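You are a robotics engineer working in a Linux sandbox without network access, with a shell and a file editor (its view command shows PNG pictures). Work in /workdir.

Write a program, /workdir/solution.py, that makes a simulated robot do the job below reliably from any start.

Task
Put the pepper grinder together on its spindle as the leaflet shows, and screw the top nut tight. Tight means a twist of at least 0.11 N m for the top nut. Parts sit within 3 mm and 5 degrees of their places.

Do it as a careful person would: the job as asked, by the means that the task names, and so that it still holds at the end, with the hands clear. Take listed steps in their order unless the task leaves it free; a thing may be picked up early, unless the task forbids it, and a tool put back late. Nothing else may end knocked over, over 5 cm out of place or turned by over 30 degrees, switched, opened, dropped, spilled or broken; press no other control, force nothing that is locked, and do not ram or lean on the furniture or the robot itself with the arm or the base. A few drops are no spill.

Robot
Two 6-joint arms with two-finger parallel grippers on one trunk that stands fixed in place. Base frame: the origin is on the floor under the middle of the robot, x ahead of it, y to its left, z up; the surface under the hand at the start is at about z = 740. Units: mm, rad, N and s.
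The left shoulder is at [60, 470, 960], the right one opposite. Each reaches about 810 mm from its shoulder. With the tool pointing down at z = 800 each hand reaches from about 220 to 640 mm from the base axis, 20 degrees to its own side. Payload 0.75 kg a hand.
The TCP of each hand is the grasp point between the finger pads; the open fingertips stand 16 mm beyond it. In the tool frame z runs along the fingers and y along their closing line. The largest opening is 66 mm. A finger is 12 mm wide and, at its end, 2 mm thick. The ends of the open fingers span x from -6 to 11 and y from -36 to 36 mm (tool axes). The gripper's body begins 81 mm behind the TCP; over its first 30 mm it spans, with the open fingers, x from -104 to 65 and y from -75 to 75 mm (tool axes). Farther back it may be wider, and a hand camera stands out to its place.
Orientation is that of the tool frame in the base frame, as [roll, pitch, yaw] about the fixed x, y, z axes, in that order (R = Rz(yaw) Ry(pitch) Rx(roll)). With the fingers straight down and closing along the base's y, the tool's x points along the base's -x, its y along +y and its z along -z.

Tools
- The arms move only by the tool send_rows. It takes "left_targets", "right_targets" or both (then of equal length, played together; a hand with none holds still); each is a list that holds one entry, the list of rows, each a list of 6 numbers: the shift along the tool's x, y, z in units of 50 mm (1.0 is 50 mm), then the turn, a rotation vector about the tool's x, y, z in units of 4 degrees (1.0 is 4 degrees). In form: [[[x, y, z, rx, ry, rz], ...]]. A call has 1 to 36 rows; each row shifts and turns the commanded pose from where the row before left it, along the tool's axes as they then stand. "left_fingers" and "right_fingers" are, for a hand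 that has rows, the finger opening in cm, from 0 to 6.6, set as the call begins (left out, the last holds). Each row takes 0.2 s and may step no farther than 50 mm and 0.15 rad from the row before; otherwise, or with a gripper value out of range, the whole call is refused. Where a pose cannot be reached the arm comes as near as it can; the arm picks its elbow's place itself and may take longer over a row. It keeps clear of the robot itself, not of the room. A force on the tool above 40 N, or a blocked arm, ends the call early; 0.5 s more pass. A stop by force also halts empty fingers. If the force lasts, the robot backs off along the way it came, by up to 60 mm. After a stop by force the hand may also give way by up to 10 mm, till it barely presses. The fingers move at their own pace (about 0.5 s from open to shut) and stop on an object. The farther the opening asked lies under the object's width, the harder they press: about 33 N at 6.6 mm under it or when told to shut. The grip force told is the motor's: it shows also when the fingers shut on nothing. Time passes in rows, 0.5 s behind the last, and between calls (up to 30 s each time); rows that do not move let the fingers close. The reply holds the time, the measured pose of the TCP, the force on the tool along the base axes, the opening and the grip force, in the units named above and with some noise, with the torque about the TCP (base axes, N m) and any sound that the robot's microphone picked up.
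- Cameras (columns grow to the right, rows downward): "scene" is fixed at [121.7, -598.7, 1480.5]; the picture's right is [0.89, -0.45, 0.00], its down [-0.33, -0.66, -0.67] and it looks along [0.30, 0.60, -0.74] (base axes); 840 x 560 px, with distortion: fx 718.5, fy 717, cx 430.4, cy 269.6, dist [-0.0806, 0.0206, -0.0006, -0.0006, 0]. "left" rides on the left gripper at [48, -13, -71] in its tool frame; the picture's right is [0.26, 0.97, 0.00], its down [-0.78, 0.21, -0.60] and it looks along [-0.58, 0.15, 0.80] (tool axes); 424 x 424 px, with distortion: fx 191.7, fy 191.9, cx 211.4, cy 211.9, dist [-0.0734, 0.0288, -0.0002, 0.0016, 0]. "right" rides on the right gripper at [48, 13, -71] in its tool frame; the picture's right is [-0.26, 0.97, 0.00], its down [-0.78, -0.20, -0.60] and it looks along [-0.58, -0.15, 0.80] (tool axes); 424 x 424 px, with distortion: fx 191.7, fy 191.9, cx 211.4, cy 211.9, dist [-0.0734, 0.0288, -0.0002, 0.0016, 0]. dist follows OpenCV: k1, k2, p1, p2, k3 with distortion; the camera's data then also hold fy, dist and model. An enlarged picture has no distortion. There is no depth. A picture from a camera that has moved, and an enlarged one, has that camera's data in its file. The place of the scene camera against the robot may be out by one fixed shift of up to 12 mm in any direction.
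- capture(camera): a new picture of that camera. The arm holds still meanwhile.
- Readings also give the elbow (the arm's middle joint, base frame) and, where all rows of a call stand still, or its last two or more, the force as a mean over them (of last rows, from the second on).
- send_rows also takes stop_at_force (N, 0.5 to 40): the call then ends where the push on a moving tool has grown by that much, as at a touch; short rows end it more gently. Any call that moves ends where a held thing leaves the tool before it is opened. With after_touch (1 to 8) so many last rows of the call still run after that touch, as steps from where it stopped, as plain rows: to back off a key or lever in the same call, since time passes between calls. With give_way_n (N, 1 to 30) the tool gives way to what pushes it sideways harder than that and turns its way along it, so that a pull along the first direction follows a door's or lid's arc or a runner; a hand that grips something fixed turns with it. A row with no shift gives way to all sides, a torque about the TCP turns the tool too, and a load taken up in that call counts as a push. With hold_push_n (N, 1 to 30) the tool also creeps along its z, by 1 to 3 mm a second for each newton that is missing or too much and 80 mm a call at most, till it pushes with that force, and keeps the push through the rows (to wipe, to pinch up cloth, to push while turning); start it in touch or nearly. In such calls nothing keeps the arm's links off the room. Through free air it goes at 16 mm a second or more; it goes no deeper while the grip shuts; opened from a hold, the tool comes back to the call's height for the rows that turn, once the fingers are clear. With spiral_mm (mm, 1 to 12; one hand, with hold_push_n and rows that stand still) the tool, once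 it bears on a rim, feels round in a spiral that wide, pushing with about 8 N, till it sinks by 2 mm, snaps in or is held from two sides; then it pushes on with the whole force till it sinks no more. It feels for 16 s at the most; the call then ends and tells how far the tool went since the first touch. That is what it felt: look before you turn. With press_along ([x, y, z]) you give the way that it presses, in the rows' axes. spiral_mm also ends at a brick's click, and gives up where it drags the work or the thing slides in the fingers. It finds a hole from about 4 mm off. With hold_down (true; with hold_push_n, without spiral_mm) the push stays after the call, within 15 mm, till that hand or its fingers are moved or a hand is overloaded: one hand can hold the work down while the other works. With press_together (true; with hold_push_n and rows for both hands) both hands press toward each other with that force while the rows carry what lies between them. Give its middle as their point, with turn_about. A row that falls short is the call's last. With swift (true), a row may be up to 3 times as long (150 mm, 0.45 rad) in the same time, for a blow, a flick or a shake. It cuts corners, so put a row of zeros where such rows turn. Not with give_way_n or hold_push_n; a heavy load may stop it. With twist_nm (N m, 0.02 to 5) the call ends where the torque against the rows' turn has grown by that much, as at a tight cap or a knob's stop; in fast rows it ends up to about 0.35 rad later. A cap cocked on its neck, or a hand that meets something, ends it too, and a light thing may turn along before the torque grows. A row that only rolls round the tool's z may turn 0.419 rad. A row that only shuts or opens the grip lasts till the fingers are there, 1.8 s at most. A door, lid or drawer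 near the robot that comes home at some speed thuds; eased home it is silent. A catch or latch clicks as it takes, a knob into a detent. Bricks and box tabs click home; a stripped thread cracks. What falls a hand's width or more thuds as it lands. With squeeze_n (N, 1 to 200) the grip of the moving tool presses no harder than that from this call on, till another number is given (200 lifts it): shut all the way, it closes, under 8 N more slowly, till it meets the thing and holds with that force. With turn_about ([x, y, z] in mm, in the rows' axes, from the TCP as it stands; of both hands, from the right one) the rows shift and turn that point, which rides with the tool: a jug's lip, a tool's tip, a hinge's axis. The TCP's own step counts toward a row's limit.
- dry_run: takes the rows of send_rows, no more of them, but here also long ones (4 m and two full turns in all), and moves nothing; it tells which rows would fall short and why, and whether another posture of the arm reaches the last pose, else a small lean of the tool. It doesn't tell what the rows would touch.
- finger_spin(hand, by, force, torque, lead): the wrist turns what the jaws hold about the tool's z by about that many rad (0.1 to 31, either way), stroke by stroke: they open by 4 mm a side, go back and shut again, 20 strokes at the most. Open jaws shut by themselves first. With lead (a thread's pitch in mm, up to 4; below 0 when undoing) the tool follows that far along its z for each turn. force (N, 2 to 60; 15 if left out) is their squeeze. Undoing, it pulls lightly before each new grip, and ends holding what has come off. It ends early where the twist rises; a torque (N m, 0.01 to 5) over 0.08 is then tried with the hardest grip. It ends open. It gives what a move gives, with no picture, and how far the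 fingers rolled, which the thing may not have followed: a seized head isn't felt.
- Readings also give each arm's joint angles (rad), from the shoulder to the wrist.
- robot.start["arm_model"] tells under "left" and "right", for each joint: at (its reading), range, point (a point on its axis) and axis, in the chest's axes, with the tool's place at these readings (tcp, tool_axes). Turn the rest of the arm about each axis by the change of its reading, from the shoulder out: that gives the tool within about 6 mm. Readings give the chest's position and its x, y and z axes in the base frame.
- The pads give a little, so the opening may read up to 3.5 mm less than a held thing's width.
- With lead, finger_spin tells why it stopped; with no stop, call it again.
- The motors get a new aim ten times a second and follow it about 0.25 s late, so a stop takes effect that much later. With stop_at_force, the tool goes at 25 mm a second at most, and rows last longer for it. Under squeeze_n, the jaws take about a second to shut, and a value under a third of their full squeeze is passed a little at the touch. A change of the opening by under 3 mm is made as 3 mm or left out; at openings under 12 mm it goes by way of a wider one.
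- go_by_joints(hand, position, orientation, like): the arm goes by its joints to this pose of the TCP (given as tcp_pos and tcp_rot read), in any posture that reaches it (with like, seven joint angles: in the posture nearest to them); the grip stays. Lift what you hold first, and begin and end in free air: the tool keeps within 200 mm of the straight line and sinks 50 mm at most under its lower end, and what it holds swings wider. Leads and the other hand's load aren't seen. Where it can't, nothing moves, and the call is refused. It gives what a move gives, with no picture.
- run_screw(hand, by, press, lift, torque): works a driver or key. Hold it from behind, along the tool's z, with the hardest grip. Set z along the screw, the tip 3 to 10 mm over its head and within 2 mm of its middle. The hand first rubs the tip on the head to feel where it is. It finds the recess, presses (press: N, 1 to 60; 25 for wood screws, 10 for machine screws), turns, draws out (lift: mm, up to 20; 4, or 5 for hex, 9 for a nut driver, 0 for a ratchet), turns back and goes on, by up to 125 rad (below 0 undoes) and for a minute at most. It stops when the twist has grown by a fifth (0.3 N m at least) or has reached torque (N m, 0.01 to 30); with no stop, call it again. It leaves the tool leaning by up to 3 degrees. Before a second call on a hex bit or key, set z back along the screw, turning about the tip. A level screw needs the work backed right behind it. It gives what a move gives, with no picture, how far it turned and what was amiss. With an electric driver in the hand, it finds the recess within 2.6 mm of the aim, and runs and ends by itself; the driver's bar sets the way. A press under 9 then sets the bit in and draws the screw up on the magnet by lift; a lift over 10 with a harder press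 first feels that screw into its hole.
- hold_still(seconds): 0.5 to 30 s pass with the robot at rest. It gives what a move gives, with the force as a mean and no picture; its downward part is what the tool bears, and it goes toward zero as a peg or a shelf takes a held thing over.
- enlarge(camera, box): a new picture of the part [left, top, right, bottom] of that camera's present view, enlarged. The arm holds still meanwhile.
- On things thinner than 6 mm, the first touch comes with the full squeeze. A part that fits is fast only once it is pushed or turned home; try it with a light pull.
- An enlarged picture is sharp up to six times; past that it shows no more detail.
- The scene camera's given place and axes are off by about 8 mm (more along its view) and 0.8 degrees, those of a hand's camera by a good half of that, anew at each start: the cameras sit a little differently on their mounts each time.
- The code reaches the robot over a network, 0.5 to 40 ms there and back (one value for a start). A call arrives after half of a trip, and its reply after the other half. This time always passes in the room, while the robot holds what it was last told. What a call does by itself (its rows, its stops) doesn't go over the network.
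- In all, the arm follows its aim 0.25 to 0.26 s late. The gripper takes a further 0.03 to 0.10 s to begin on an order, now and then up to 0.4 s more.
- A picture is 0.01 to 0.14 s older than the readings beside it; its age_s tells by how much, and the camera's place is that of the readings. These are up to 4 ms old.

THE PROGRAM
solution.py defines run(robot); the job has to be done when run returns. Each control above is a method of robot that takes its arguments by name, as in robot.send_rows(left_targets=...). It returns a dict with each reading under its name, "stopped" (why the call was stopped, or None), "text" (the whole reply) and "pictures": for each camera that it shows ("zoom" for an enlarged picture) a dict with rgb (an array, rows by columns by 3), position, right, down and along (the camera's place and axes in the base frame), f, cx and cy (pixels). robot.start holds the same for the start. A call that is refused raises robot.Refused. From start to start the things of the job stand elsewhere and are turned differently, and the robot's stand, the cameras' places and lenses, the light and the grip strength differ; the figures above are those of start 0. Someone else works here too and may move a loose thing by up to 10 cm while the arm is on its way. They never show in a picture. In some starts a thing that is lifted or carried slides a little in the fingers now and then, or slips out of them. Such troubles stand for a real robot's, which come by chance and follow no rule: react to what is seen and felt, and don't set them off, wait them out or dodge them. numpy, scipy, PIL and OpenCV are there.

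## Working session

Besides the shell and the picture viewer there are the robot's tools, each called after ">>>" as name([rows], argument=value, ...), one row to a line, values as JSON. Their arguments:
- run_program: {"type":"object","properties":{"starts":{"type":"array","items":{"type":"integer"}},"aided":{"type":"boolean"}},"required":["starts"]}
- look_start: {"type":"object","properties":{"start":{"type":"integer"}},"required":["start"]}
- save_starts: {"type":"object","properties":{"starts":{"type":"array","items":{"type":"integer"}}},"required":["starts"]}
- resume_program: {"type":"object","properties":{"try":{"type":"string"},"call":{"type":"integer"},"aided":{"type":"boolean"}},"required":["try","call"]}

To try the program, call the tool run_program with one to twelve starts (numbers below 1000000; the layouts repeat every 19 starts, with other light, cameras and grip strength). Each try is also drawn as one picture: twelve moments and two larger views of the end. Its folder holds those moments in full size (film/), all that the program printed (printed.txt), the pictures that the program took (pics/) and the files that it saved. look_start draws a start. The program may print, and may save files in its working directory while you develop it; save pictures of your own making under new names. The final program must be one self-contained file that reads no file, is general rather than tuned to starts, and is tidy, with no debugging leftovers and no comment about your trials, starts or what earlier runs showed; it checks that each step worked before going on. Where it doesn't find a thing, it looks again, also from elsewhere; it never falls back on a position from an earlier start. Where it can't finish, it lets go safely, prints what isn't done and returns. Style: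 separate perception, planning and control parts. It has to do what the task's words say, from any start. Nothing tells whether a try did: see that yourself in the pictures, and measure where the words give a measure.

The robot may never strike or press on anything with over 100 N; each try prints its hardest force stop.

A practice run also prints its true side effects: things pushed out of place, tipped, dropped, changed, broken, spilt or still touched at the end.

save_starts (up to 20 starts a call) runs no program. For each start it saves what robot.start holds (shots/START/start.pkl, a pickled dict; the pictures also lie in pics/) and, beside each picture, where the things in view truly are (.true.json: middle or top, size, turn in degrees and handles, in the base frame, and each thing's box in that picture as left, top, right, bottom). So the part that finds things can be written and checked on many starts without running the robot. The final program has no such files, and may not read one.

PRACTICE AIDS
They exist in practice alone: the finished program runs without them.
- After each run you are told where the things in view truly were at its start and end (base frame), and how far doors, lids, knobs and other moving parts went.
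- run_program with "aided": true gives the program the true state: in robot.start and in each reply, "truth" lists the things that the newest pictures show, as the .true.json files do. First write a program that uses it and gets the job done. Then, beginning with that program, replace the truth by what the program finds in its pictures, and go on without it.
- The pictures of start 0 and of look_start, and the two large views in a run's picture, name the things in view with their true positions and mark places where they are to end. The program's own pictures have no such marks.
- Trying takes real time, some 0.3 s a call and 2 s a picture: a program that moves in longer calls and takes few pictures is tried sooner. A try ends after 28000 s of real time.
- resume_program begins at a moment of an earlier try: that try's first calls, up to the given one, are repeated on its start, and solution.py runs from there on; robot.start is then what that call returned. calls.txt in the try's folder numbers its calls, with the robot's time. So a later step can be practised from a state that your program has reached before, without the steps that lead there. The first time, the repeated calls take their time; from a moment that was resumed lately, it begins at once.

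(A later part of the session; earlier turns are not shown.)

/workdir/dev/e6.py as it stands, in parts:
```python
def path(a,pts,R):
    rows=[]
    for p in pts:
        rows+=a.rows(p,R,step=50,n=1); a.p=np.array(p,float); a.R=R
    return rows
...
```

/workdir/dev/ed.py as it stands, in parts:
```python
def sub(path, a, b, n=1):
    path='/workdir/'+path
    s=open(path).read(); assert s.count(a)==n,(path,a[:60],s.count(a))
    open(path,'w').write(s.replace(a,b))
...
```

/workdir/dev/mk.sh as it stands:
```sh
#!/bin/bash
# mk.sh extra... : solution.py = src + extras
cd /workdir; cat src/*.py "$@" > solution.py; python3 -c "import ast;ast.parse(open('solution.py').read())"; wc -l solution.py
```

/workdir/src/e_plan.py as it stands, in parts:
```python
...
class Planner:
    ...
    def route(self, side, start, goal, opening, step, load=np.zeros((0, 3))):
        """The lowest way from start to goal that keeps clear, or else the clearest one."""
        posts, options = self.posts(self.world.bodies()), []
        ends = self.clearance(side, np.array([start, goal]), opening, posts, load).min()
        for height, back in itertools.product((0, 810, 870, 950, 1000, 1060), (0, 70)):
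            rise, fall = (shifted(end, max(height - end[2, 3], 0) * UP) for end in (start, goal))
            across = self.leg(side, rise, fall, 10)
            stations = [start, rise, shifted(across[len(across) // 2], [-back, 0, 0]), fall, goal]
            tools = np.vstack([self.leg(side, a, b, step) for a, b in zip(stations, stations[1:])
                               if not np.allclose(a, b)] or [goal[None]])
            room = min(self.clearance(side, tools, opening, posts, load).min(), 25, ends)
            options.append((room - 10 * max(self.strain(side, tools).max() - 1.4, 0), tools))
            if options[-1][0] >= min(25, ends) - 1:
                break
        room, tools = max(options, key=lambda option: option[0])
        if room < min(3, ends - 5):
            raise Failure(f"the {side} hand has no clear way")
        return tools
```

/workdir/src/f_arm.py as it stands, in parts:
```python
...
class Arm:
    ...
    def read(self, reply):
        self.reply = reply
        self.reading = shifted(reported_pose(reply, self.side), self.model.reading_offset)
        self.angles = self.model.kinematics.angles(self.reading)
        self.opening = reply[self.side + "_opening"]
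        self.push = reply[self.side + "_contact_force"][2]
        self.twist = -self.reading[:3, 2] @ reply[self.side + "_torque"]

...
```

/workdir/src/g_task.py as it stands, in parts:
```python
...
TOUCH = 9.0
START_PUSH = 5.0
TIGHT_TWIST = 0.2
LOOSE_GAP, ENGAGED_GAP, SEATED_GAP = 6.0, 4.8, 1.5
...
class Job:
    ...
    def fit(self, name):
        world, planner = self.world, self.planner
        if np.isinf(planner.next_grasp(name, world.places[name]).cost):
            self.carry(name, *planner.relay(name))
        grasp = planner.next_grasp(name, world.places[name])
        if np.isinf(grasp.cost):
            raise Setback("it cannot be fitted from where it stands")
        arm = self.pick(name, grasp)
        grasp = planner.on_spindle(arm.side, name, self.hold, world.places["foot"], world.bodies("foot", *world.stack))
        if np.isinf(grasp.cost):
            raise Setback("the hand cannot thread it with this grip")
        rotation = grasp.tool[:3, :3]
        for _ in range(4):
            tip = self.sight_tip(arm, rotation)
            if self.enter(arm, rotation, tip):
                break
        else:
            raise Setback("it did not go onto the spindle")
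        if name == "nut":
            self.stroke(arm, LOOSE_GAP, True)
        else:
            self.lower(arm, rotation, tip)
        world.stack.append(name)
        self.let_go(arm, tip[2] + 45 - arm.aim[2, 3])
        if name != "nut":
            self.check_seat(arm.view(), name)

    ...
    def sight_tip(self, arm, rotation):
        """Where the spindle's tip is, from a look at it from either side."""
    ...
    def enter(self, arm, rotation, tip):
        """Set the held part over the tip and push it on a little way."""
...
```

```bash
cd /workdir; cat > dev/slides.py <<'E'
import sys,re,glob,numpy as np
for d in sorted(sum([glob.glob('runs/%s_start*'%r) for r in sys.argv[1:]],[])):
    try: L=open(d+'/out.txt').read().split('\n')
    except: continue
    last=None; name=None; out=[]
    for i,l in enumerate(L):
        m=re.match(r'(\d+)\s+hold \[(.*?)\] \[(.*?)\]',l)
        if m:
            v=np.array(m[2].split()+m[3].split(),float)
            p=re.match(r'\d+ PICKED (\w+) (\w+) tilt (\d+)',L[i+1])
            if p:
                name=p[1]; pad=dict(foot=0,cone=14.5,ring=13,bush=10,barrel=3,guide=14,head=10,collar=15.5,nut=13)[name]
                last=np.array([0 if name=='nut' else 2,0.3,pad,-float(p[3]),0])
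            dd=v-last
            if np.linalg.norm(dd[:3])>(2.2 if p else 1.2) or abs(dd[3])>3: out.append('%s@%s%s %s'%(name,m[1],'*' if p else '',dd[[0,2,3]].round(1)))
            last=v
        if 'left the tool' in l and 'STOPPED' in l: out.append('DROP %s@%s'%(name,l.split()[0]))
    print(d[5:],'; '.join(out))
E
python3 dev/slides.py 024 021 020 019 018; grep -n "hold \[\|PICKED\|ENTER\|PRINT" runs/024_start1/out.txt | tail -32
```

```text
018_start11 DROP None@508
019_start0 
019_start1 
019_start11 
019_start2 
019_start3 
019_start4 
020_start0 
020_start1 foot@139 [ 1.2 -0.2  0.6]
020_start11 
020_start3 
020_start4 
021_start0 bush@251 [0.7 1.3 0. ]; head@392 [ 1.   1.9 -2. ]
021_start1 
021_start11 
021_start3 
024_start0 nut@525* [-1.   4.5 -6.3]; DROP nut@526
024_start1 
024_start11 
024_start4 foot@154 [ 0.9  2.9 -0.1]; guide@347 [-0.8  1.9 -2.8]; guide@352 [ 0.2  1.2 -3.9]; nut@470* [-0.7  3.1 -0.2]
310:386     hold [ 2.31 -0.11 10.06] [-19.07  -0.21]
311:386 PICKED head left tilt 20 yaw -100 grip at [ 2.31 -0.11 10.06] axis [-0.33 -0.   -0.95] ([363.0, 282.0, 787.0], 1)
314:389     hold [ 2.31 -0.1  10.06] [-19.04  -0.31]
320:394     hold [ 2.28 -0.13 10.35] [-19.77   0.04]
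330:402     hold [ 2.29 -0.14 10.34] [-19.75   0.07]
339:410   ENTER head True
357:428     hold [ 2.79  0.27 15.95] [-20.27   0.22]
358:428 PICKED collar right tilt 20 yaw -20 grip at [ 2.79  0.27 15.95] axis [-0.35  0.   -0.94] ([471.0, -246.0, 770.0], 2)
361:431     hold [ 2.79  0.28 15.88] [-20.17   0.21]
367:436     hold [ 2.8   0.18 15.86] [-20.18   0.2 ]
376:443     hold [ 2.82  0.22 15.84] [-20.2    0.18]
380:446   ENTER collar True
402:466     hold [ 1.68  0.31 12.71] [-0.57  0.61]
403:466 PICKED nut right tilt 0 yaw 50 grip at [ 1.68  0.31 12.71] axis [-0.01  0.01 -1.  ] ([380.0, -24.0, 775.0], 2)
406:469     hold [ 1.9   0.27 12.11] [-0.42 -0.13]
412:474     hold [ 1.92  0.28 12.06] [-0.31 -0.35]
426:486     hold [ 1.96  0.28 12.01] [-0.28 -0.28]
431:490   ENTER nut False
434:493     hold [ 2.06  0.31 11.86] [-0.32 -0.12]
435:493 PRINT top nut: it sits askew in the fingers
438:496     hold [ 2.07  0.3  11.85] [-0.42 -0.13]
458:515     hold [ 0.27  0.27 11.65] [ 0.02 -0.17]
459:515 PICKED nut right tilt 0 yaw 40 grip at [ 0.27  0.27 11.65] axis [ 0. -0. -1.] ([370.0, -57.0, 771.0], 2)
462:518     hold [ 0.25  0.28 11.66] [ 0.09 -0.12]
468:523     hold [ 0.24  0.27 11.67] [ 0.12 -0.13]
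478:531     hold [ 0.28  0.29 11.61] [ 0.18 -0.16]
483:535   ENTER nut False
486:538     hold [ 0.28  0.29 11.61] [ 0.28 -0.03]
492:543     hold [ 0.29  0.29 11.59] [ 0.38 -0.09]
500:549     hold [ 0.34  0.3  11.53] [ 0.49 -0.03]
508:556   ENTER nut True
682:713 PRINT DONE
```

```bash
cd /workdir; awk '$1>=469 && $1<=492 || $1>=523 && $1<=562' runs/024_start1/out.txt | cut -c1-170
```

```text
469     locate measure_hold nut 0.81 [275.13 -19.14 929.15] d [-0.06 -0.22  0.61] tilt 0.8
469     hold [ 1.9   0.27 12.11] [-0.42 -0.13]
470     locate sight_tip head 0.58 [288.19 -45.38 872.99] d [ 0.19 -0.01 -0.01] tilt 0.1
470       true ('foot', 281, -47, 823, 87, 0) ('nut', 268, -20, 930, 31, 1)
471     locate sight_tip tip 0.74 [287.49 -45.25 907.66] d [-0.71  0.12  0.67] tilt 0.0
472       r go rows 5 [316.71 -41.43 939.24] miss [ -1.59   2.34 -10.22] [-1.3  0.3 -0.1] F [11. 17.  1.] op 19.3
474     locate measure_hold nut 0.81 [315.49 -42.97 929.08] d [-0.02 -0.02  0.05] tilt 0.2
474     hold [ 1.92  0.28 12.06] [-0.31 -0.35]
475     locate sight_tip head 0.54 [288.63 -45.64 873.21] d [ 0.43 -0.27  0.22] tilt 0.0
475       true ('foot', 281, -47, 823, 87, 0) ('nut', 308, -44, 929, 31, 1)
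476     locate sight_tip tip 0.69 [288.22 -45.9  908.22] d [-0.41 -0.26  1.02] tilt 0.0
476   TIP [288.22 -45.24 906.15] ([281.0, -47.0, 823.0], 0)
477       r enter rows 6 [287.05 -41.39 931.89] miss [-2.28  2.34 -4.34] [-0.6  0.2  0.3] F [ 5. 11.  2.] op 19.3
478       r settle rows 5 [290.18 -44.4  927.96] miss [ 0.86 -0.66 -0.27] [-0.1 -0.  -0.2] F [5. 9. 1.] op 19.3
479       r settle rows 5 [290.47 -43.69 930.  ] miss [1.15 0.05 1.77] [ 0.2 -0.2 -0.2] F [4. 8. 2.] op 19.3
480       r settle rows 5 [290.37 -43.78 929.31] miss [ 1.04 -0.05  1.09] [ 0.3 -0.3  0. ] F [5. 9. 3.] op 19.3
481       r settle rows 5 [290.09 -44.59 929.29] miss [ 0.76 -0.86  1.07] [ 0.1 -0.2  0. ] F [4. 9. 3.] op 19.3
482       r settle rows 5 [290.08 -44.38 929.3 ] miss [ 0.75 -0.65  1.08] [ 0.2 -0.2  0. ] F [4. 7. 2.] op 19.3
483       r settle rows 5 [289.98 -43.59 930.69] miss [0.65 0.14 2.46] [ 0.2 -0.1 -0.1] F [4. 4. 3.] op 19.3
484       r settle rows 5 [289.87 -43.69 928.89] miss [0.54 0.05 0.67] [ 0.3 -0.1 -0.1] F [4. 4. 3.] op 19.3
486     locate measure_hold nut 0.77 [288.89 -45.16 918.84] d [-0.02 -0.03  0.05] tilt 0.1
486     hold [ 1.96  0.28 12.01] [-0.28 -0.28]
487       r enter rows 2 [290.06 -43.57 927.81] miss [0.7  0.13 2.64] [ 0.5 -0.3 -0. ] F [2. 3. 4.] op 19.3
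488       r enter rows 1 [290.15 -43.37 927.12] miss [0.79 0.33 3.95] [ 0.6 -0.4 -0. ] F [1. 2. 6.] op 19.3
489       r enter rows 1 [290.43 -42.86 927.04] miss [1.08 0.84 5.86] [ 0.7 -0.5 -0. ] F [ 5.  6. 11.] op 19.3
490       r enter rows 4 [288.57 -46.06 939.47] miss [ -0.79  -2.36 -11.7 ] [-1.   0.4 -0.1] F [ 0. -0. -6.] op 19.3
490   ENTER nut False
491       r go rows 4 [314.82 -42.02 948.35] miss [-3.69  1.19 -0.79] [-0.3 -0.   0.1] F [ -8. -14.  -4.] op 19.3
523     locate measure_hold nut 0.80 [275.54 -20.68 927.96] d [ 0.01  0.   -0.01] tilt 0.0
523     hold [ 0.24  0.27 11.67] [ 0.12 -0.13]
524     locate sight_tip head 0.58 [288.38 -45.1  872.96] d [-0.4   0.44  0.23] tilt 0.1
524       true ('foot', 281, -47, 823, 87, 0) ('nut', 268, -22, 928, -39, 1)
525     locate sight_tip tip 0.73 [287.51 -45.13 907.64] d [-0.89 -0.04  0.68] tilt 0.1
525   TIP [288.34 -44.99 906.04] ([281.0, -47.0, 823.0], 0)
526       r enter rows 6 [289.49 -43.13 930.57] miss [ 0.81  1.75 -5.14] [-0.5 -0.1 -0.1] F [ 6. 10.  2.] op 19.6
527       r settle rows 5 [288.29 -44.52 928.99] miss [-0.39  0.36  1.28] [-0.1 -0.   0.4] F [4. 9. 1.] op 19.6
528       r settle rows 5 [288.39 -44.91 926.4 ] miss [-0.29 -0.03 -1.31] [-0.  -0.1 -0. ] F [ 5. 10.  2.] op 19.6
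529       r settle rows 5 [288.79 -44.71 928.01] miss [0.11 0.17 0.31] [ 0.1 -0.2  0. ] F [5. 9. 2.] op 19.6
531     locate measure_hold nut 0.79 [288.51 -44.56 918.37] d [-0.03 -0.03  0.05] tilt 0.1
531     hold [ 0.28  0.29 11.61] [ 0.18 -0.16]
532       r enter rows 2 [288.88 -44.4  926.93] miss [0.16 0.43 2.27] [ 0.3 -0.2  0. ] F [4. 6. 3.] op 19.6
533       r enter rows 1 [289.17 -43.9  926.85] miss [0.45 0.94 4.19] [ 0.5 -0.3  0.1] F [4. 8. 7.] op 19.6
534       r enter rows 1 [289.45 -43.49 926.46] miss [0.74 1.34 5.81] [ 0.7 -0.4  0.1] F [ 4.  9. 10.] op 19.6
535       r enter rows 4 [287.59 -47.19 940.11] miss [ -1.13  -2.35 -10.55] [-1.   0.5  0. ] F [ 1.  2. -8.] op 19.6
535   ENTER nut False
536       r go rows 4 [315.44 -43.15 947.  ] miss [-2.43  1.2  -1.68] [-0.3 -0.1  0. ] F [ -9. -13.  -4.] op 19.6
538     locate measure_hold nut 0.80 [315.34 -43.11 937.45] d [-0.01  0.    0.01] tilt 0.2
538     hold [ 0.28  0.29 11.61] [ 0.28 -0.03]
539     locate sight_tip head 0.49 [288.53 -45.49 873.03] d [ 0.2  -0.51  0.03] tilt 0.1
539       true ('foot', 281, -47, 823, 87, 0) ('nut', 308, -45, 938, -40, 1)
540     locate sight_tip tip 0.67 [288.11 -45.6  908.27] d [-0.41 -0.1   1.24] tilt 0.1
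541       r go rows 5 [276.06 -19.16 947.13] miss [ 1.5   0.19 -1.42] [-0.1 -0.4  0. ] F [ -7. -15.  -4.] op 19.6
543     locate measure_hold nut 0.81 [275.74 -19.07 937.56] d [-0.01 -0.01  0.02] tilt 0.1
543     hold [ 0.29  0.29 11.59] [ 0.38 -0.09]
544     locate sight_tip head 0.56 [288.26 -45.17 873.33] d [-0.26  0.33  0.3 ] tilt 0.0
544       true ('foot', 281, -47, 823, 87, 0) ('nut', 269, -20, 938, -40, 1)
545     locate sight_tip tip 0.78 [287.47 -45.11 907.97] d [-0.79  0.06  0.64] tilt 0.0
545   TIP [288.12 -45.07 906.58] ([281.0, -47.0, 823.0], 0)
546       r enter rows 6 [289.79 -43.24 930.94] miss [ 1.25  1.65 -5.23] [-0.7 -0.2 -0. ] F [ 6. 10.  2.] op 19.6
547       r settle rows 5 [288.1  -44.73 928.98] miss [-0.45  0.16  0.82] [ 0.1 -0.2 -0.1] F [5. 9. 2.] op 19.6
549     locate measure_hold nut 0.80 [287.89 -44.67 919.45] d [-0.04 -0.04  0.06] tilt 0.1
549     hold [ 0.34  0.3  11.53] [ 0.49 -0.03]
550       r enter rows 2 [288.17 -44.11 927.82] miss [-0.42  0.73  2.71] [ 0.5 -0.4 -0.1] F [3. 6. 3.] op 19.6
551       r enter rows 1 [288.17 -44.5  926.12] miss [-0.42  0.33  3.01] [ 0.5 -0.4 -0.1] F [4. 7. 4.] op 19.6
552       r enter rows 1 [288.37 -44.3  925.52] miss [-0.23  0.54  4.41] [ 0.5 -0.5 -0.1] F [3. 4. 4.] op 19.6
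553       r enter rows 1 [288.06 -44.6  924.12] miss [-0.53  0.24  5.01] [ 0.5 -0.5 -0.1] F [0. 1. 4.] op 19.6
554       r enter rows 1 [288.15 -44.59 922.33] miss [-0.44  0.25  5.22] [ 0.6 -0.5 -0. ] F [-2. -3.  1.] op 19.6
555       r enter rows 1 [288.26 -44.7  922.31] miss [-0.34  0.14  7.21] [ 0.7 -0.4 -0.2] F [-2. -3.  5.] op 19.6
556       r enter rows 1 [288.35 -44.5  922.31] miss [-0.24  0.34  9.2 ] [ 0.7 -0.4 -0. ] F [-0.  0. 10.] op 19.6
556   ENTER nut True
557     BEAR (5.0,) {} q5 0.02 [288.55 -44.1  922.32] F [-2.2, -5.1, 7.1] T [-0.14, -0.07, 0.01] op 19.6 33.0
558     ROLL (2.6, 0.3) {'hold_push_n': 5.0, 'twist_nm': 0.2} q5 2.59 [288.63 -43.5  921.92] F [1.9, 3.5, 10.0] T [-0.37, 0.03, 0.06] op 19.6 32.9
559       r ease_off rows 2 [288.53 -43.4  921.92] miss [-0.1  0.1 -2.5] [ 0.   0.  -0.1] F [-1. -1.  7.] op 19.6
560       r ease_off rows 1 [288.34 -43.7  921.92] miss [-0.3  -0.19 -4.15] [-0.1 -0.  -0.1] F [-2. -3.  2.] op 19.6
560   STROKE (6.0, True) False
561       r let_go rows 2 [288.24 -43.91 921.7 ] miss [-0.09 -0.21 -0.22] [ 0.   0.1 -0.4] F [-1. -2.  2.] op 40.5
562       r let_go rows 2 [286.66 -46.11 936.44] miss [ -1.67  -2.41 -15.14] [-1.7  0.9 -0.7] F [ 1.  0. -7.] op 40.5
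562 SNAP nut
```

```bash
cd /workdir; cat dev/ed.py; python3 - <<'E'
import sys; sys.path.insert(0,'dev')
from ed import *
sub('src/e_plan.py','for height, back in itertools.product((0, 810, 870, 950, 1000, 1060), (0, 70)):','for back, height in itertools.product((0, 70), (0, 810, 870, 910, 950, 1000, 1060)):')
sub('src/g_task.py','''        for _ in range(4):
            tip = self.sight_tip(arm, rotation)
            if self.enter(arm, rotation, tip):''','''        for offset in ENTRY_OFFSETS:
            tip = self.sight_tip(arm, rotation)
            if self.enter(arm, rotation, tip + rotation @ offset * [1, 1, 0]):''')
sub('src/g_task.py','START_PUSH = 5.0\n','ENTRY_OFFSETS = [(0, 0, 0), (0, 0, 0), (0.7, 0, 0), (-0.7, 0, 0), (0, 0.7, 0), (0, -0.7, 0)]\nSTART_PUSH = 5.0\n')
E
dev/mk.sh dev/dbg.py
```

```text
def sub(path, a, b, n=1):
    path='/workdir/'+path
    s=open(path).read(); assert s.count(a)==n,(path,a[:60],s.count(a))
    open(path,'w').write(s.replace(a,b))
def cut(path, a, b, new):
    """replace from the start of a up to the start of b"""
    path='/workdir/'+path
    s=open(path).read(); i=s.index(a); j=s.index(b,i+1) if b else len(s)
    open(path,'w').write(s[:i]+new+s[j:])
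1793 solution.py
```

>>> run_program(starts=[2,3,5,6,7,8,9,10,12,13,14,15], aided=true)

```text
start 2: the simulator could not run this start; take another

start 3: the simulator could not run this start; take another

start 5: the simulator could not run this start; take another

start 6: the program did not end by itself; ended at 100 s after 128 calls; force stops 0; side effects: none; picture: runs/025_start6/film.png
truly, at the start (base frame, mm): pepper grinder foot middle [410.0, -124.0, 823.0], turned 58.0 degrees; cone burr middle [481.0, 39.0, 749.0], turned 88.0 degrees; ring burr middle [425.0, -204.0, 748.0], turned 172.0 degrees; spindle bush middle [392.0, 3.0, 752.0], turned 57.0 degrees; pepper grinder barrel middle [428.0, 124.0, 787.0], turned 63.0 degrees; spindle guide middle [313.0, -176.0, 747.0], turned -150.0 degrees; pepper grinder head middle [384.0, 265.0, 756.0], turned -160.0 degrees; brass collar middle [481.0, -112.0, 744.0], turned 150.0 degrees; top nut middle [487.0, -34.0, 750.0], turned 3.0 degrees; leaflet middle [674.0, -65.0, 873.0], turned -90.0 degrees; leaflet middle [666.0, 360.0, 873.0], turned 90.0 degrees
truly, at the end (base frame, mm): pepper grinder foot middle [410.0, -124.0, 823.0], turned 58.0 degrees; cone burr middle [481.0, 39.0, 749.0], turned 88.0 degrees; ring burr middle [425.0, -204.0, 748.0], turned 172.0 degrees; spindle bush middle [392.0, 3.0, 752.0], turned 57.0 degrees; pepper grinder barrel middle [428.0, 124.0, 787.0], turned 63.0 degrees; spindle guide middle [313.0, -176.0, 747.0], turned -150.0 degrees; pepper grinder head middle [384.0, 265.0, 756.0], turned -160.0 degrees; brass collar middle [481.0, -112.0, 744.0], turned 150.0 degrees; top nut middle [487.0, -34.0, 750.0], turned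 3.0 degrees; leaflet middle [674.0, -65.0, 873.0], turned -90.0 degrees

start 7: the program ran to its end; ended at 900 s after 662 calls; force stops 0; side effects: none; picture: runs/025_start7/film.png
truly, at the start (base frame, mm): pepper grinder foot middle [414.0, -36.0, 823.0], turned 120.0 degrees; cone burr middle [489.0, 190.0, 749.0], turned 134.0 degrees; ring burr middle [316.0, 152.0, 748.0], turned 153.0 degrees; spindle bush middle [342.0, -88.0, 752.0], turned -90.0 degrees; pepper grinder barrel middle [390.0, 106.0, 787.0], turned 91.0 degrees; spindle guide middle [380.0, -157.0, 747.0], turned -102.0 degrees; pepper grinder head middle [409.0, 329.0, 756.0], turned -63.0 degrees; brass collar middle [294.0, 227.0, 744.0], turned -113.0 degrees; top nut middle [412.0, 174.0, 750.0], turned 163.0 degrees; leaflet middle [624.0, -15.0, 873.0], turned -90.0 degrees; leaflet middle [616.0, 410.0, 873.0], turned 90.0 degrees
truly, at the end (base frame, mm): pepper grinder foot middle [317.0, 39.0, 823.0], turned 116.0 degrees; pepper grinder barrel middle [316.0, 39.0, 801.0], turned 99.0 degrees; spindle guide middle [316.0, 39.0, 849.0], turned -42.0 degrees; pepper grinder head middle [316.0, 39.0, 873.0], turned -164.0 degrees; brass collar middle [316.0, 39.0, 893.0], turned 161.0 degrees; top nut middle [317.0, 39.0, 907.0], turned 113.0 degrees; leaflet middle [616.0, 410.0, 873.0], turned 90.0 degrees
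head: it is not where it was
DONE

start 8: the simulator could not run this start; take another

start 9: the program ran to its end; ended at 473 s after 339 calls; force stops 0; side effects: pm barrel is still touched; picture: runs/025_start9/film.png
truly, at the start (base frame, mm): pepper grinder foot middle [511.0, -172.0, 823.0], turned -173.0 degrees; cone burr middle [530.0, -29.0, 749.0], turned 23.0 degrees; ring burr middle [405.0, 94.0, 748.0], turned 121.0 degrees; spindle bush middle [417.0, 28.0, 752.0], turned -90.0 degrees; pepper grinder barrel middle [490.0, 49.0, 787.0], turned -141.0 degrees; spindle guide middle [390.0, -242.0, 747.0], turned 31.0 degrees; pepper grinder head middle [549.0, 176.0, 756.0], turned -153.0 degrees; brass collar middle [490.0, -255.0, 744.0], turned -111.0 degrees; top nut middle [450.0, -75.0, 750.0], turned 41.0 degrees; leaflet middle [724.0, -165.0, 873.0], turned -90.0 degrees
truly, at the end (base frame, mm): pepper grinder foot middle [394.0, -101.0, 823.0], turned -153.0 degrees; cone burr middle [394.0, -100.0, 768.0], turned -25.0 degrees; ring burr middle [394.0, -100.0, 767.0], turned 162.0 degrees; spindle bush middle [394.0, -100.0, 789.0], turned -16.0 degrees; pepper grinder barrel middle [327.0, -152.0, 929.0], turned -172.0 degrees; spindle guide middle [390.0, -242.0, 747.0], turned 31.0 degrees; pepper grinder head middle [549.0, 176.0, 756.0], turned -153.0 degrees; brass collar middle [490.0, -255.0, 744.0], turned -111.0 degrees; top nut middle [450.0, -75.0, 750.0], turned 41.0 degrees; leaflet middle [724.0, -165.0, 873.0], turned -90.0 degrees
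barrel: the spindle's tip is not seen
Not done: the foot was not found

start 10: the simulator could not run this start; take another

start 12: the program did not end by itself; ended at 51 s after 65 calls; force stops 0; side effects: none; picture: runs/025_start12/film.png
truly, at the start (base frame, mm): pepper grinder foot middle [310.0, 104.0, 823.0], turned 166.0 degrees; cone burr middle [264.0, -336.0, 749.0], turned 45.0 degrees; ring burr middle [306.0, 24.0, 748.0], turned -128.0 degrees; spindle bush middle [286.0, -44.0, 752.0], turned -12.0 degrees; pepper grinder barrel middle [292.0, 226.0, 787.0], turned -23.0 degrees; spindle guide middle [417.0, -290.0, 747.0], turned -62.0 degrees; pepper grinder head middle [403.0, -19.0, 756.0], turned -15.0 degrees; brass collar middle [384.0, -174.0, 744.0], turned -34.0 degrees; top nut middle [307.0, -163.0, 750.0], turned 102.0 degrees; leaflet middle [574.0, -165.0, 873.0], turned -90.0 degrees; leaflet middle [566.0, 260.0, 873.0], turned 90.0 degrees
truly, at the end (base frame, mm): pepper grinder foot middle [310.0, 104.0, 823.0], turned 166.0 degrees; cone burr middle [264.0, -336.0, 749.0], turned 45.0 degrees; ring burr middle [306.0, 24.0, 748.0], turned -128.0 degrees; spindle bush middle [286.0, -44.0, 752.0], turned -12.0 degrees; pepper grinder barrel middle [292.0, 226.0, 787.0], turned -23.0 degrees; spindle guide middle [417.0, -290.0, 747.0], turned -62.0 degrees; pepper grinder head middle [403.0, -19.0, 756.0], turned -15.0 degrees; brass collar middle [384.0, -174.0, 744.0], turned -34.0 degrees; top nut middle [307.0, -163.0, 750.0], turned 102.0 degrees; leaflet middle [574.0, -165.0, 873.0], turned -90.0 degrees; fountain tower middle [740.0, -185.0, 824.0], turned 90.0 degrees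; fountain auger middle [735.0, -90.0, 829.0], turned 90.0 degrees; leaflet middle [566.0, 260.0, 873.0], turned 90.0 degrees; wooden gnome middle [560.0, 576.0, 766.0], turned 90.0 degrees; wooden snowman middle [560.0, 638.0, 763.0], turned 90.0 degrees

start 13: the program did not end by itself; ended at 57 s after 86 calls; force stops 0; side effects: none; picture: runs/025_start13/film.png
truly, at the start (base frame, mm): pepper grinder foot middle [346.0, -307.0, 823.0], turned -32.0 degrees; cone burr middle [486.0, -128.0, 749.0], turned -48.0 degrees; ring burr middle [496.0, -284.0, 748.0], turned -79.0 degrees; spindle bush middle [364.0, 77.0, 752.0], turned 85.0 degrees; pepper grinder barrel middle [347.0, -139.0, 787.0], turned 155.0 degrees; spindle guide middle [504.0, -54.0, 747.0], turned 4.0 degrees; pepper grinder head middle [471.0, 124.0, 756.0], turned 179.0 degrees; brass collar middle [534.0, -229.0, 744.0], turned 173.0 degrees; top nut middle [469.0, -217.0, 750.0], turned -51.0 degrees; leaflet middle [674.0, -165.0, 873.0], turned -90.0 degrees
truly, at the end (base frame, mm): pepper grinder foot middle [346.0, -307.0, 823.0], turned -32.0 degrees; cone burr middle [486.0, -128.0, 749.0], turned -48.0 degrees; ring burr middle [496.0, -284.0, 748.0], turned -79.0 degrees; spindle bush middle [364.0, 77.0, 752.0], turned 85.0 degrees; pepper grinder barrel middle [347.0, -139.0, 787.0], turned 155.0 degrees; spindle guide middle [504.0, -54.0, 747.0], turned 4.0 degrees; pepper grinder head middle [471.0, 124.0, 756.0], turned 179.0 degrees; brass collar middle [534.0, -229.0, 744.0], turned 173.0 degrees; top nut middle [469.0, -217.0, 750.0], turned -51.0 degrees; leaflet middle [674.0, -165.0, 873.0], turned -90.0 degrees

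start 14: the program ran to its end; ended at 417 s after 286 calls; force stops 1, the hardest at 41 N; side effects: none; picture: runs/025_start14/film.png
truly, at the start (base frame, mm): pepper grinder foot middle [463.0, 100.0, 823.0], turned 67.0 degrees; cone burr middle [470.0, 367.0, 749.0], turned 43.0 degrees; ring burr middle [290.0, -25.0, 748.0], turned -84.0 degrees; spindle bush middle [278.0, 182.0, 752.0], turned -63.0 degrees; pepper grinder barrel middle [429.0, 291.0, 787.0], turned 97.0 degrees; spindle guide middle [423.0, -53.0, 747.0], turned 159.0 degrees; pepper grinder head middle [337.0, 120.0, 756.0], turned -110.0 degrees; brass collar middle [321.0, -178.0, 744.0], turned -96.0 degrees; top nut middle [271.0, 80.0, 750.0], turned -159.0 degrees; leaflet middle [624.0, -15.0, 873.0], turned -90.0 degrees; leaflet middle [616.0, 410.0, 873.0], turned 90.0 degrees
truly, at the end (base frame, mm): pepper grinder foot middle [365.0, 26.0, 823.0], turned 38.0 degrees; cone burr middle [366.0, 26.0, 768.0], turned 14.0 degrees; ring burr middle [290.0, -25.0, 748.0], turned -84.0 degrees; spindle bush middle [278.0, 182.0, 752.0], turned -63.0 degrees; pepper grinder barrel middle [429.0, 291.0, 787.0], turned 97.0 degrees; spindle guide middle [423.0, -53.0, 747.0], turned 159.0 degrees; pepper grinder head middle [337.0, 120.0, 756.0], turned -110.0 degrees; brass collar middle [321.0, -178.0, 744.0], turned -96.0 degrees; top nut middle [271.0, 80.0, 750.0], turned -159.0 degrees; leaflet middle [624.0, -15.0, 873.0], turned -90.0 degrees; leaflet middle [616.0, 410.0, 873.0], turned 90.0 degrees; fountain base middle [815.0, 200.0, 791.0], turned 90.0 degrees; fountain tower middle [790.0, -35.0, 824.0], turned 90.0 degrees
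ring burr: the fingers did not get hold of it
ring burr: it is not where it was
ring burr: it is not where it was
ring burr: the hand was stopped on its way (stopped in row 12 (left hand): the arm was blocked (hand on the other arm); the commanded pose is now the measured one)
ring burr: the hand was stopped on its way (stopped in row 7 (left hand): the arm was blocked (hand on the other arm); the commanded pose is now the measured one)
ring burr: it is not where it was
ring burr: it is not where it was
ring burr: the hand was stopped on its way (stopped in row 13 (left hand): the force on the tool passed its limit at 41 N (the readings are from after the stop) (hand on the other arm); the commanded pose is now the measured one)
Not done: the ring burr could not be put in its place

start 15: the simulator could not run this start; take another
```

```bash
cd /workdir; free -m; ls runs | tail -12; for s in 6 12 13; do echo == $s; ls runs/025_start$s; tail -c 600 runs/025_start$s/printed.txt; tail -3 runs/025_start$s/out.txt; tail -2 runs/025_start$s/calls.txt; done; df -h /workdir | tail -1; du -sh runs; cat /sys/fs/cgroup/memory.max /sys/fs/cgroup/memory.events 2>/dev/null
```

```text
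               total        used        free      shared  buff/cache   available
Mem:            3984         363        3604          13         246        3621
Swap:              0           0           0
025_start10
025_start12
025_start13
025_start14
025_start15
025_start2
025_start3
025_start5
025_start6
025_start7
025_start8
025_start9
== 6
calls.txt
film
film.png
out.txt
pics
printed.txt
solution.py
100       r survey rows 9 [ 382.32  -99.78 1020.91] miss [ 2.32  0.22 -9.09] [-1.   0.5 -0.1] F [ 7.  8. -1.] op 66.0
111       r survey rows 8 [ 318.92  -90.78 1030.01] miss [-1.08 -0.78  0.01] [-0.  -0.4  0.3] F [-6. -9. -5.] op 66.0
120       r survey rows 13 [ 339.02  -80.18 1031.01] miss [-0.98 -0.18  1.01] [ 0.  -0.1  0.6] F [ -9. -13.  -6.] op 66.0
127 99.9 s enlarge
128 100.2 s enlarge
== 12
calls.txt
film
film.png
out.txt
pics
printed.txt
solution.py
52       r survey rows 6 [ 336.29 -332.13 1028.34] miss [-3.71 -2.13 -1.66] [ 0.4  0.6 -0.2] F [-6. -4. -3.] op 65.9
56       r survey rows 17 [ 417.79 -301.03 1034.84] miss [-2.21 -1.03 -0.16] [ 0.7  0.4 -0.3] F [-10.  -5.  -5.] op 65.9
64       r survey rows 12 [ 419.19 -202.13 1035.44] miss [-0.81 -2.13  0.44] [ 0.5  0.4 -0.5] F [-12.  -8.  -6.] op 65.9
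64 50.6 s send_rows
65 50.6 s capture
== 13
calls.txt
film
film.png
out.txt
pics
printed.txt
solution.py
64       l survey rows 10 [ 278.03  450.78 1045.7 ] miss [-1.97  0.78 -4.3 ] [-1.   0.2 -0.1] F [-3. -0. -5.] op 66.0
65       r survey rows 6 [ 337.5  -332.03 1027.77] miss [-2.5  -2.03 -2.23] [-0.1  0.2 -0.2] F [-6. -4. -3.] op 66.0
73       r survey rows 17 [ 418.6  -300.33 1034.17] miss [-1.4  -0.33 -0.83] [-0.   0.2  0. ] F [-10.  -4.  -5.] op 66.0
85 54.1 s enlarge
86 57.4 s send_rows
/dev/vda        252G  5.2G   76G   7% /
3.7G	runs
```

```bash
cd /workdir; awk '/SNAP barrel/{f=1} f' runs/025_start9/out.txt | cut -c1-180 | head -40; echo; awk '/SNAP ring/{f=1} f' runs/025_start14/out.txt | cut -c1-180 | head -70
```

```text
293 SNAP barrel
294       r go rows 9 [491.77  46.71 872.63] miss [-0.24 -1.91 -0.97] [-0.5  0.4 -0. ] F [-14. -15.  -1.] op 65.9
296     locate look_at barrel 0.79 [493.25  48.88 786.12] d [ 1.19  0.2  -1.38] tilt 0.6
297       r take rows 4 [494.55  49.99 837.77] miss [1.49 0.87 5.55] [ 0.1 -0.2 -0.2] F [ 0. -1.  4.] op 65.9
298       r settle rows 5 [492.34  49.74 824.37] miss [-0.72  0.62  0.15] [ 0.3 -0.3  0.1] F [1. 1. 4.] op 65.9
299       r take rows 2 [492.55  49.83 824.16] miss [-0.51  0.71 -0.06] [ 0.4 -0.3 -0.1] F [1. 1. 6.] op 49.7
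300       r pick rows 6 [488.69  45.59 834.24] miss [ -4.37  -3.53 -29.98] [-1.5  1.3 -0.1] F [ 0.  2. -8.] op 49.7
302     locate measure_hold barrel 0.78 [487.77  45.4  796.22] d [0.85 0.97 0.17] tilt 1.6
302     hold [1.69 0.47 2.89] [-34.33   1.01]
302 PICKED barrel right tilt 35 yaw 50 grip at [1.69 0.47 2.89] axis [-0.56  0.01 -0.83] ([485.0, 45.0, 798.0], 1)
303       r go rows 11 [ 373.1   -53.1  1005.64] miss [ 0.92  1.3  -9.06] [-0.9  0.5 -0.1] F [11. 12. -0.] op 49.7
305     locate measure_hold barrel 0.78 [371.69 -53.25 967.81] d [ 0.01 -0.05  0.03] tilt 0.1
305     hold [1.72 0.5  2.84] [-34.34   1.08]
305     locate sight_tip base 0.00 [396.86 -99.06 749.5 ] d [0. 0. 0.] tilt 0.0
305       true ('foot', 394, -101, 823, -153, 0) ('nut', 450, -75, 750, 41, 0)
305     locate sight_tip tip 0.00 [396.63 -99.33 907.  ] d [-0.23 -0.27  0.  ] tilt 0.0
305 PRINT barrel: the spindle's tip is not seen
306       r find rows 1 [ 372.9   -53.3  1005.85] miss [ 0.72  1.1  -8.85] [-0.8  0.5  0.1] F [10. 13. -0.] op 49.7
307       r go rows 13 [ 351.65 -136.44  955.11] miss [ 0.76  1.19 -4.89] [-0.4  0.4 -0. ] F [ 8.  9. -3.] op 49.7
309       r find rows 1 [ 351.45 -136.64  955.11] miss [ 0.55  0.99 -4.89] [-0.5  0.5 -0. ] F [ 7.  8. -3.] op 49.7
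310       r go rows 11 [ 403.9  -159.34  960.79] miss [-3.37 -1.19  0.79] [-0.1 -0.  -0. ] F [-11.  -7.  -3.] op 49.7
312       r find rows 1 [ 404.   -159.24  960.99] miss [-3.28 -1.09  0.99] [-0.1 -0.  -0. ] F [-10.  -7.  -3.] op 49.7
313       r go rows 20 [339.37 -80.78 960.49] miss [-1.1  -2.24  0.49] [0.1 0.1 0.2] F [ -6. -12.  -3.] op 49.7
315       r find rows 1 [339.47 -80.58 960.59] miss [-1.   -2.04  0.59] [0.1 0.1 0.2] F [ -6. -10.  -3.] op 49.7
316       r go rows 12 [ 340.11 -329.53 1029.29] miss [ 0.11  0.47 -0.71] [ 0.2 -0.1 -0.2] F [9. 6. 0.] op 49.7
319       r find rows 1 [ 340.32 -330.13 1029.09] miss [ 0.32 -0.13 -0.91] [ 0.2  0.1 -0.2] F [8. 5. 0.] op 49.7
320       r go rows 17 [ 416.67 -302.66 1035.53] miss [-3.33 -2.66  0.53] [ 0.3  0.  -0.2] F [-9. -5. -5.] op 49.7
322       r find rows 1 [ 416.86 -302.56 1035.73] miss [-3.14 -2.56  0.73] [ 0.3  0.  -0.2] F [-10.  -4.  -5.] op 49.7
323       r go rows 13 [ 418.   -202.11 1036.51] miss [-2.   -2.11  1.51] [ 0.1  0.1 -0.2] F [-10.  -8.  -6.] op 49.7
325       r find rows 1 [ 418.1  -202.11 1036.61] miss [-1.9  -2.11  1.61] [ 0.1  0.1 -0.2] F [-9. -8. -5.] op 49.7
326       r go rows 21 [ 389.64   -2.76 1030.26] miss [-0.36 -2.76  0.26] [-0.4  0.3  0.1] F [-11. -16.  -8.] op 49.7
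328       r find rows 1 [ 389.74   -2.56 1030.46] miss [-0.26 -2.56  0.46] [-0.4  0.3  0.1] F [-11. -16.  -8.] op 49.7
329       r go rows 10 [ 381.25  -98.65 1023.21] miss [ 1.25  1.35 -6.79] [-0.6  0.7  0. ] F [ 8. 14.  0.] op 49.7
331       r find rows 1 [ 381.05  -98.95 1023.1 ] miss [ 1.05  1.05 -6.9 ] [-0.6  0.7 -0.1] F [ 8. 12.  1.] op 49.6
332       r go rows 9 [ 316.96  -91.32 1031.23] miss [-3.04 -1.32  1.23] [-0.1 -0.3  0.5] F [ -9. -12.  -6.] op 49.6
334       r find rows 1 [ 316.96  -91.12 1031.43] miss [-3.04 -1.12  1.43] [-0.1 -0.3  0.5] F [ -8. -12.  -7.] op 49.6
335       r go rows 13 [ 336.73  -81.08 1031.88] miss [-3.27 -1.08  1.88] [-0.2  0.1  0.4] F [ -9. -14.  -7.] op 49.6
337       r find rows 1 [ 337.23  -81.19 1032.17] miss [-2.77 -1.19  2.17] [-0.2  0.   0.3] F [ -9. -13.  -7.] op 49.6
338       r go rows 21 [ 328.75 -150.02  967.05] miss [-1.25 -0.02 -2.95] [-0.7  0.3 -0.1] F [ 5. 11. -2.] op 49.6
339 PRINT Not done: the foot was not found

194 SNAP ring
195       l go rows 23 [ 279.3   449.59 1046.68] miss [-0.7  -0.41 -3.32] [-0.1  0.5 -0.1] F [-1. -1. -7.] op 42.7
196       r go rows 14 [284.05 -29.   806.69] miss [ 2.6  -1.53  3.89] [ 0.  -0.1 -0.1] F [ -2. -11.   3.] op 57.1
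198     locate look_at ring 0.79 [286.97 -25.62 747.49] d [-0.21  0.84 -0.51] tilt 0.2
199       r take rows 4 [284.9  -29.12 799.5 ] miss [ 3.66 -2.49 31.21] [-0.2 -0.2 -0.4] F [ -3. -10.   5.] op 57.1
200       r settle rows 5 [284.91 -28.92 799.59] miss [ 3.67 -2.29 39.3 ] [-0.2 -0.2 -0.4] F [-2. -9.  4.] op 57.1
201       r settle rows 5 [284.91 -28.62 799.69] miss [ 3.67 -1.98 39.4 ] [-0.2 -0.2 -0.4] F [-2. -8.  4.] op 57.1
202       r settle rows 5 [285.   -28.62 800.08] miss [ 3.76 -1.99 39.79] [-0.2 -0.2 -0.4] F [-2. -8.  3.] op 57.1
203       r settle rows 5 [285.02 -28.42 800.08] miss [ 3.78 -1.78 39.79] [-0.1 -0.2 -0.3] F [-2. -7.  4.] op 57.1
204       r settle rows 5 [285.02 -28.22 800.18] miss [ 3.78 -1.58 39.89] [-0.1 -0.2 -0.3] F [-2. -7.  4.] op 57.1
205       r settle rows 5 [285.02 -28.12 800.17] miss [ 3.78 -1.48 39.88] [-0.1 -0.2 -0.3] F [-3. -6.  5.] op 57.1
206       r settle rows 5 [284.86 -27.71 800.08] miss [ 3.61 -1.08 39.79] [ 0.1 -0.3 -0.4] F [-1. -3.  3.] op 57.1
207       r settle rows 5 [284.76 -27.61 800.08] miss [ 3.51 -0.98 39.79] [ 0.1 -0.3 -0.4] F [-0. -4.  4.] op 57.1
208       r take rows 1 [285.61 -19.21 808.53] miss [4.37 7.42 6.24] [-0.2 -1.1  0.4] F [ 0. -3. -4.] op 57.1
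208 PRINT ring burr: the fingers did not get hold of it
209       r go rows 3 [ 287.82   22.   1070.87] miss [  6.61  48.65 268.58] [  2.1 -11.2  -1.3] F [ 0. -6. -6.] op 57.1
210     locate look_at ring 0.00 [286.97 -25.62 747.49] d [ 0.  0. -0.] tilt 0.0
210 PRINT ring burr: it is not where it was
211       r find rows 1 [ 287.82   22.1  1071.36] miss [-0.    0.11  0.49] [ 0.1  0.  -0. ] F [-0. -5. -6.] op 57.1
212       r go rows 15 [ 262.69   32.03 1215.88] miss [  5.74 109.64 255.88] [ 22.9 -30.2 -47.7] F [ 0. -8. -3.] op 66.0
216       r find rows 1 [ 262.66   31.8  1215.8 ] miss [  5.72 109.4  255.8 ] [ 22.9 -30.2 -47.8] F [ 0. -7. -3.] op 66.0
217       r go rows 11 [ 295.43  -11.14 1219.87] miss [-21.51  66.46 259.87] [ 21.7 -30.2 -48.1] F [ 2. 11.  5.] op 66.0
219       r find rows 1 [ 295.43  -11.34 1219.97] miss [-21.52  66.26 259.97] [ 21.7 -30.2 -48.1] F [ 2. 11.  4.] op 66.0
220       r go rows 20 [ 287.41   25.52 1231.64] miss [ 60.47  51.16 271.64] [  0.4 -37.   22.8] F [ 0. -6. -3.] op 66.0
223       r find rows 1 [ 287.39   25.58 1231.62] miss [ 60.45  51.22 271.62] [  0.5 -37.   22.7] F [ 1. -4. -2.] op 66.0
224       r go rows 13 [ 393.7  -288.22 1355.44] miss [113.7  161.78 305.44] [  1.4 -40.7  21.9] F [-5. -3. -9.] op 66.0
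225       l go rows 14 [259.21  29.37 956.04] miss [ 2.26  3.05 -3.96] [ 1.1 -0.   0.1] F [-5. 11. -1.] op 65.5
227 FOUND ring [287.82 -27.42 740.  ] [0. 0. 1.] ([290.0, -25.0, 748.0], 0)
228       l go rows 14 [ 278.4   447.27 1045.56] miss [-1.6  -2.73 -4.44] [-0.2  0.7 -0. ] F [ 0. -1. -7.] op 65.5
229       r go rows 14 [ 401.21  146.67 1114.03] miss [119.12 175.1  311.23] [  0.8 -38.7  22.8] F [ -6. -21.  -3.] op 57.1
230     locate look_at ring 0.00 [287.82 -27.42 748.  ] d [0. 0. 0.] tilt 0.0
230 PRINT ring burr: it is not where it was
231       r find rows 1 [ 401.11  146.99 1113.73] miss [-0.1   0.32 -0.31] [ 0.  0. -0.] F [ -5. -20.  -4.] op 57.1
232       r go rows 15 [ 389.21  156.4  1133.14] miss [131.39 235.78 173.14] [ 33.  -50.3 -19.2] F [-2. -9.  1.] op 66.0
234       r find rows 1 [ 389.21  156.4  1133.14] miss [131.39 235.78 173.14] [ 33.  -50.3 -19.2] F [-1. -8.  1.] op 66.0
235       r go rows 11 [ 422.52  128.15 1164.63] miss [104.7  207.53 204.63] [ 34.3 -49.6 -21.3] F [-1. -2.  2.] op 66.0
237       r find rows 1 [ 422.62  128.15 1164.34] miss [104.79 207.53 204.34] [ 34.3 -49.5 -21.2] F [-1. -2.  1.] op 66.0
238       r go rows 20 [ 415.02  144.38 1152.55] miss [187.2  171.8  192.55] [-15.4 -61.3  66.6] F [-0. -1. -2.] op 66.0
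240       r find rows 1 [ 415.47  144.92 1149.4 ] miss [187.64 172.34 189.4 ] [-15.5 -61.   66.7] F [-0. -2. -4.] op 66.0
241       r go rows 13 [ 415.92  143.96 1147.78] miss [135.92 593.96  97.78] [ -7.  -73.5  70.6] F [ 1. -0. -6.] op 66.0
242    STOPPED send_rows stopped in row 12 (left hand): the arm was blocked (hand on the other arm); the commanded pose is now the measured one
242       l go rows 14 [324.72 148.04 976.78] miss [ 66.9  123.49  16.78] [ 1.   3.9 34.8] F [ 8. -9. -3.] op 65.5
242 PRINT ring burr: the hand was stopped on its way (stopped in row 12 (left hand): the arm was blocked (hand on the other arm); the commanded pose is now the measured one)
243       l find rows 1 [323.93 148.24 977.28] miss [-0.79  0.2   0.5 ] [-0. -0.  0.] F [ 7. -8. -1.] op 65.5
244    STOPPED send_rows stopped in row 7 (left hand): the arm was blocked (hand on the other arm); the commanded pose is now the measured one
244       l go rows 9 [333.7  108.16 967.47] miss [75.88 83.61  7.47] [-1.2  3.5 32.9] F [  8. -11.  -1.] op 65.5
244 PRINT ring burr: the hand was stopped on its way (stopped in row 7 (left hand): the arm was blocked (hand on the other arm); the commanded pose is now the measured one)
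245       l find rows 1 [333.01 109.56 966.69] miss [-0.68  1.41 -0.79] [0.1 0.  0.1] F [  9. -11.  -1.] op 65.5
246       l go rows 9 [259.74  31.91 963.75] miss [1.92 7.37 3.75] [ 0.3 -0.6  0.8] F [-5. 11. -2.] op 65.5
248 FOUND ring [287.71 -27.4  740.  ] [0. 0. 1.] ([290.0, -25.0, 748.0], 0)
249       l go rows 14 [ 276.66  454.56 1049.39] miss [-3.34  4.56 -0.61] [-0.4  0.1  0.1] F [-2. -1. -6.] op 65.5
250       r go rows 14 [487.22 190.08 921.3 ] miss [205.25 218.5  118.51] [-33.2 -56.9  67.4] F [ -2. -13.   8.] op 57.1
251     locate look_at ring 0.00 [287.71 -27.4  748.  ] d [-0. -0.  0.] tilt 0.0
251 PRINT ring burr: it is not where it was
252       r find rows 2 [457.16 186.27 896.88] miss [-30.06  -3.82 -63.12] [-3.   0.2 -3.1] F [  8.  20. -12.] op 57.1
253       r go rows 14 [421.66 226.35 909.91] miss [163.95 305.72 -50.09] [  6.1 -74.6  47.6] F [ -2. -12.  10.] op 66.0
257       r find rows 1 [421.76 226.77 910.09] miss [164.05 306.13 -49.91] [  6.2 -74.6  47.5] F [-0. -7.  6.] op 66.0
258       r go rows 11 [419.6  227.48 908.46] miss [101.89 306.84 -51.54] [ 39.3 -60.4  -0.6] F [ 0. -4.  2.] op 66.0
261       r find rows 1 [419.79 227.38 908.56] miss [102.09 306.74 -51.44] [ 39.3 -60.4  -0.6] F [-1. -2.  1.] op 66.0
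262       r go rows 20 [422.15 227.45 914.71] miss [194.44 254.86 -45.29] [-33.7 -76.9  94.5] F [1. 4. 0.] op 66.0
266       r find rows 1 [421.86 227.45 914.13] miss [194.16 254.85 -45.87] [-33.8 -76.9  94.6] F [1. 4. 0.] op 66.0
267       r go rows 13 [423.78 226.99 968.19] miss [143.78 676.99 -81.81] [-22.4 -86.  102. ] F [-0. -9.  6.] op 66.0
268       l go rows 14 [306.09 191.03 985.82] miss [ 48.38 166.47  25.82] [ 5.7  1.2 27.4] F [-1. 40.  4.] op 66.0
270 FOUND ring [287.42 -27.1  740.  ] [0. 0. 1.] ([290.0, -25.0, 748.0], 0)
271       l go rows 14 [ 130.55  570.59 1114.88] miss [-149.45  120.59   64.88] [ 5.   2.  27.8] F [-2. -4. -8.] op 65.5
272       r go rows 14 [458.55 209.37 964.3 ] miss [176.85 237.48 161.5 ] [-46.4 -63.8  75.7] F [-1.  2.  4.] op 57.1
273     locate look_at ring 0.00 [287.42 -27.1  748.  ] d [ 0. -0.  0.] tilt 0.0
273 PRINT ring burr: it is not where it was
274       r find rows 1 [458.64 209.38 964.09] miss [ 0.09  0.01 -0.21] [-0.  0.  0.] F [-1.  1.  4.] op 57.1
275       r go rows 19 [424.   234.72 939.25] miss [166.57 313.78 -20.75] [  0.8 -81.8  61. ] F [-2.  3. -1.] op 66.0
```

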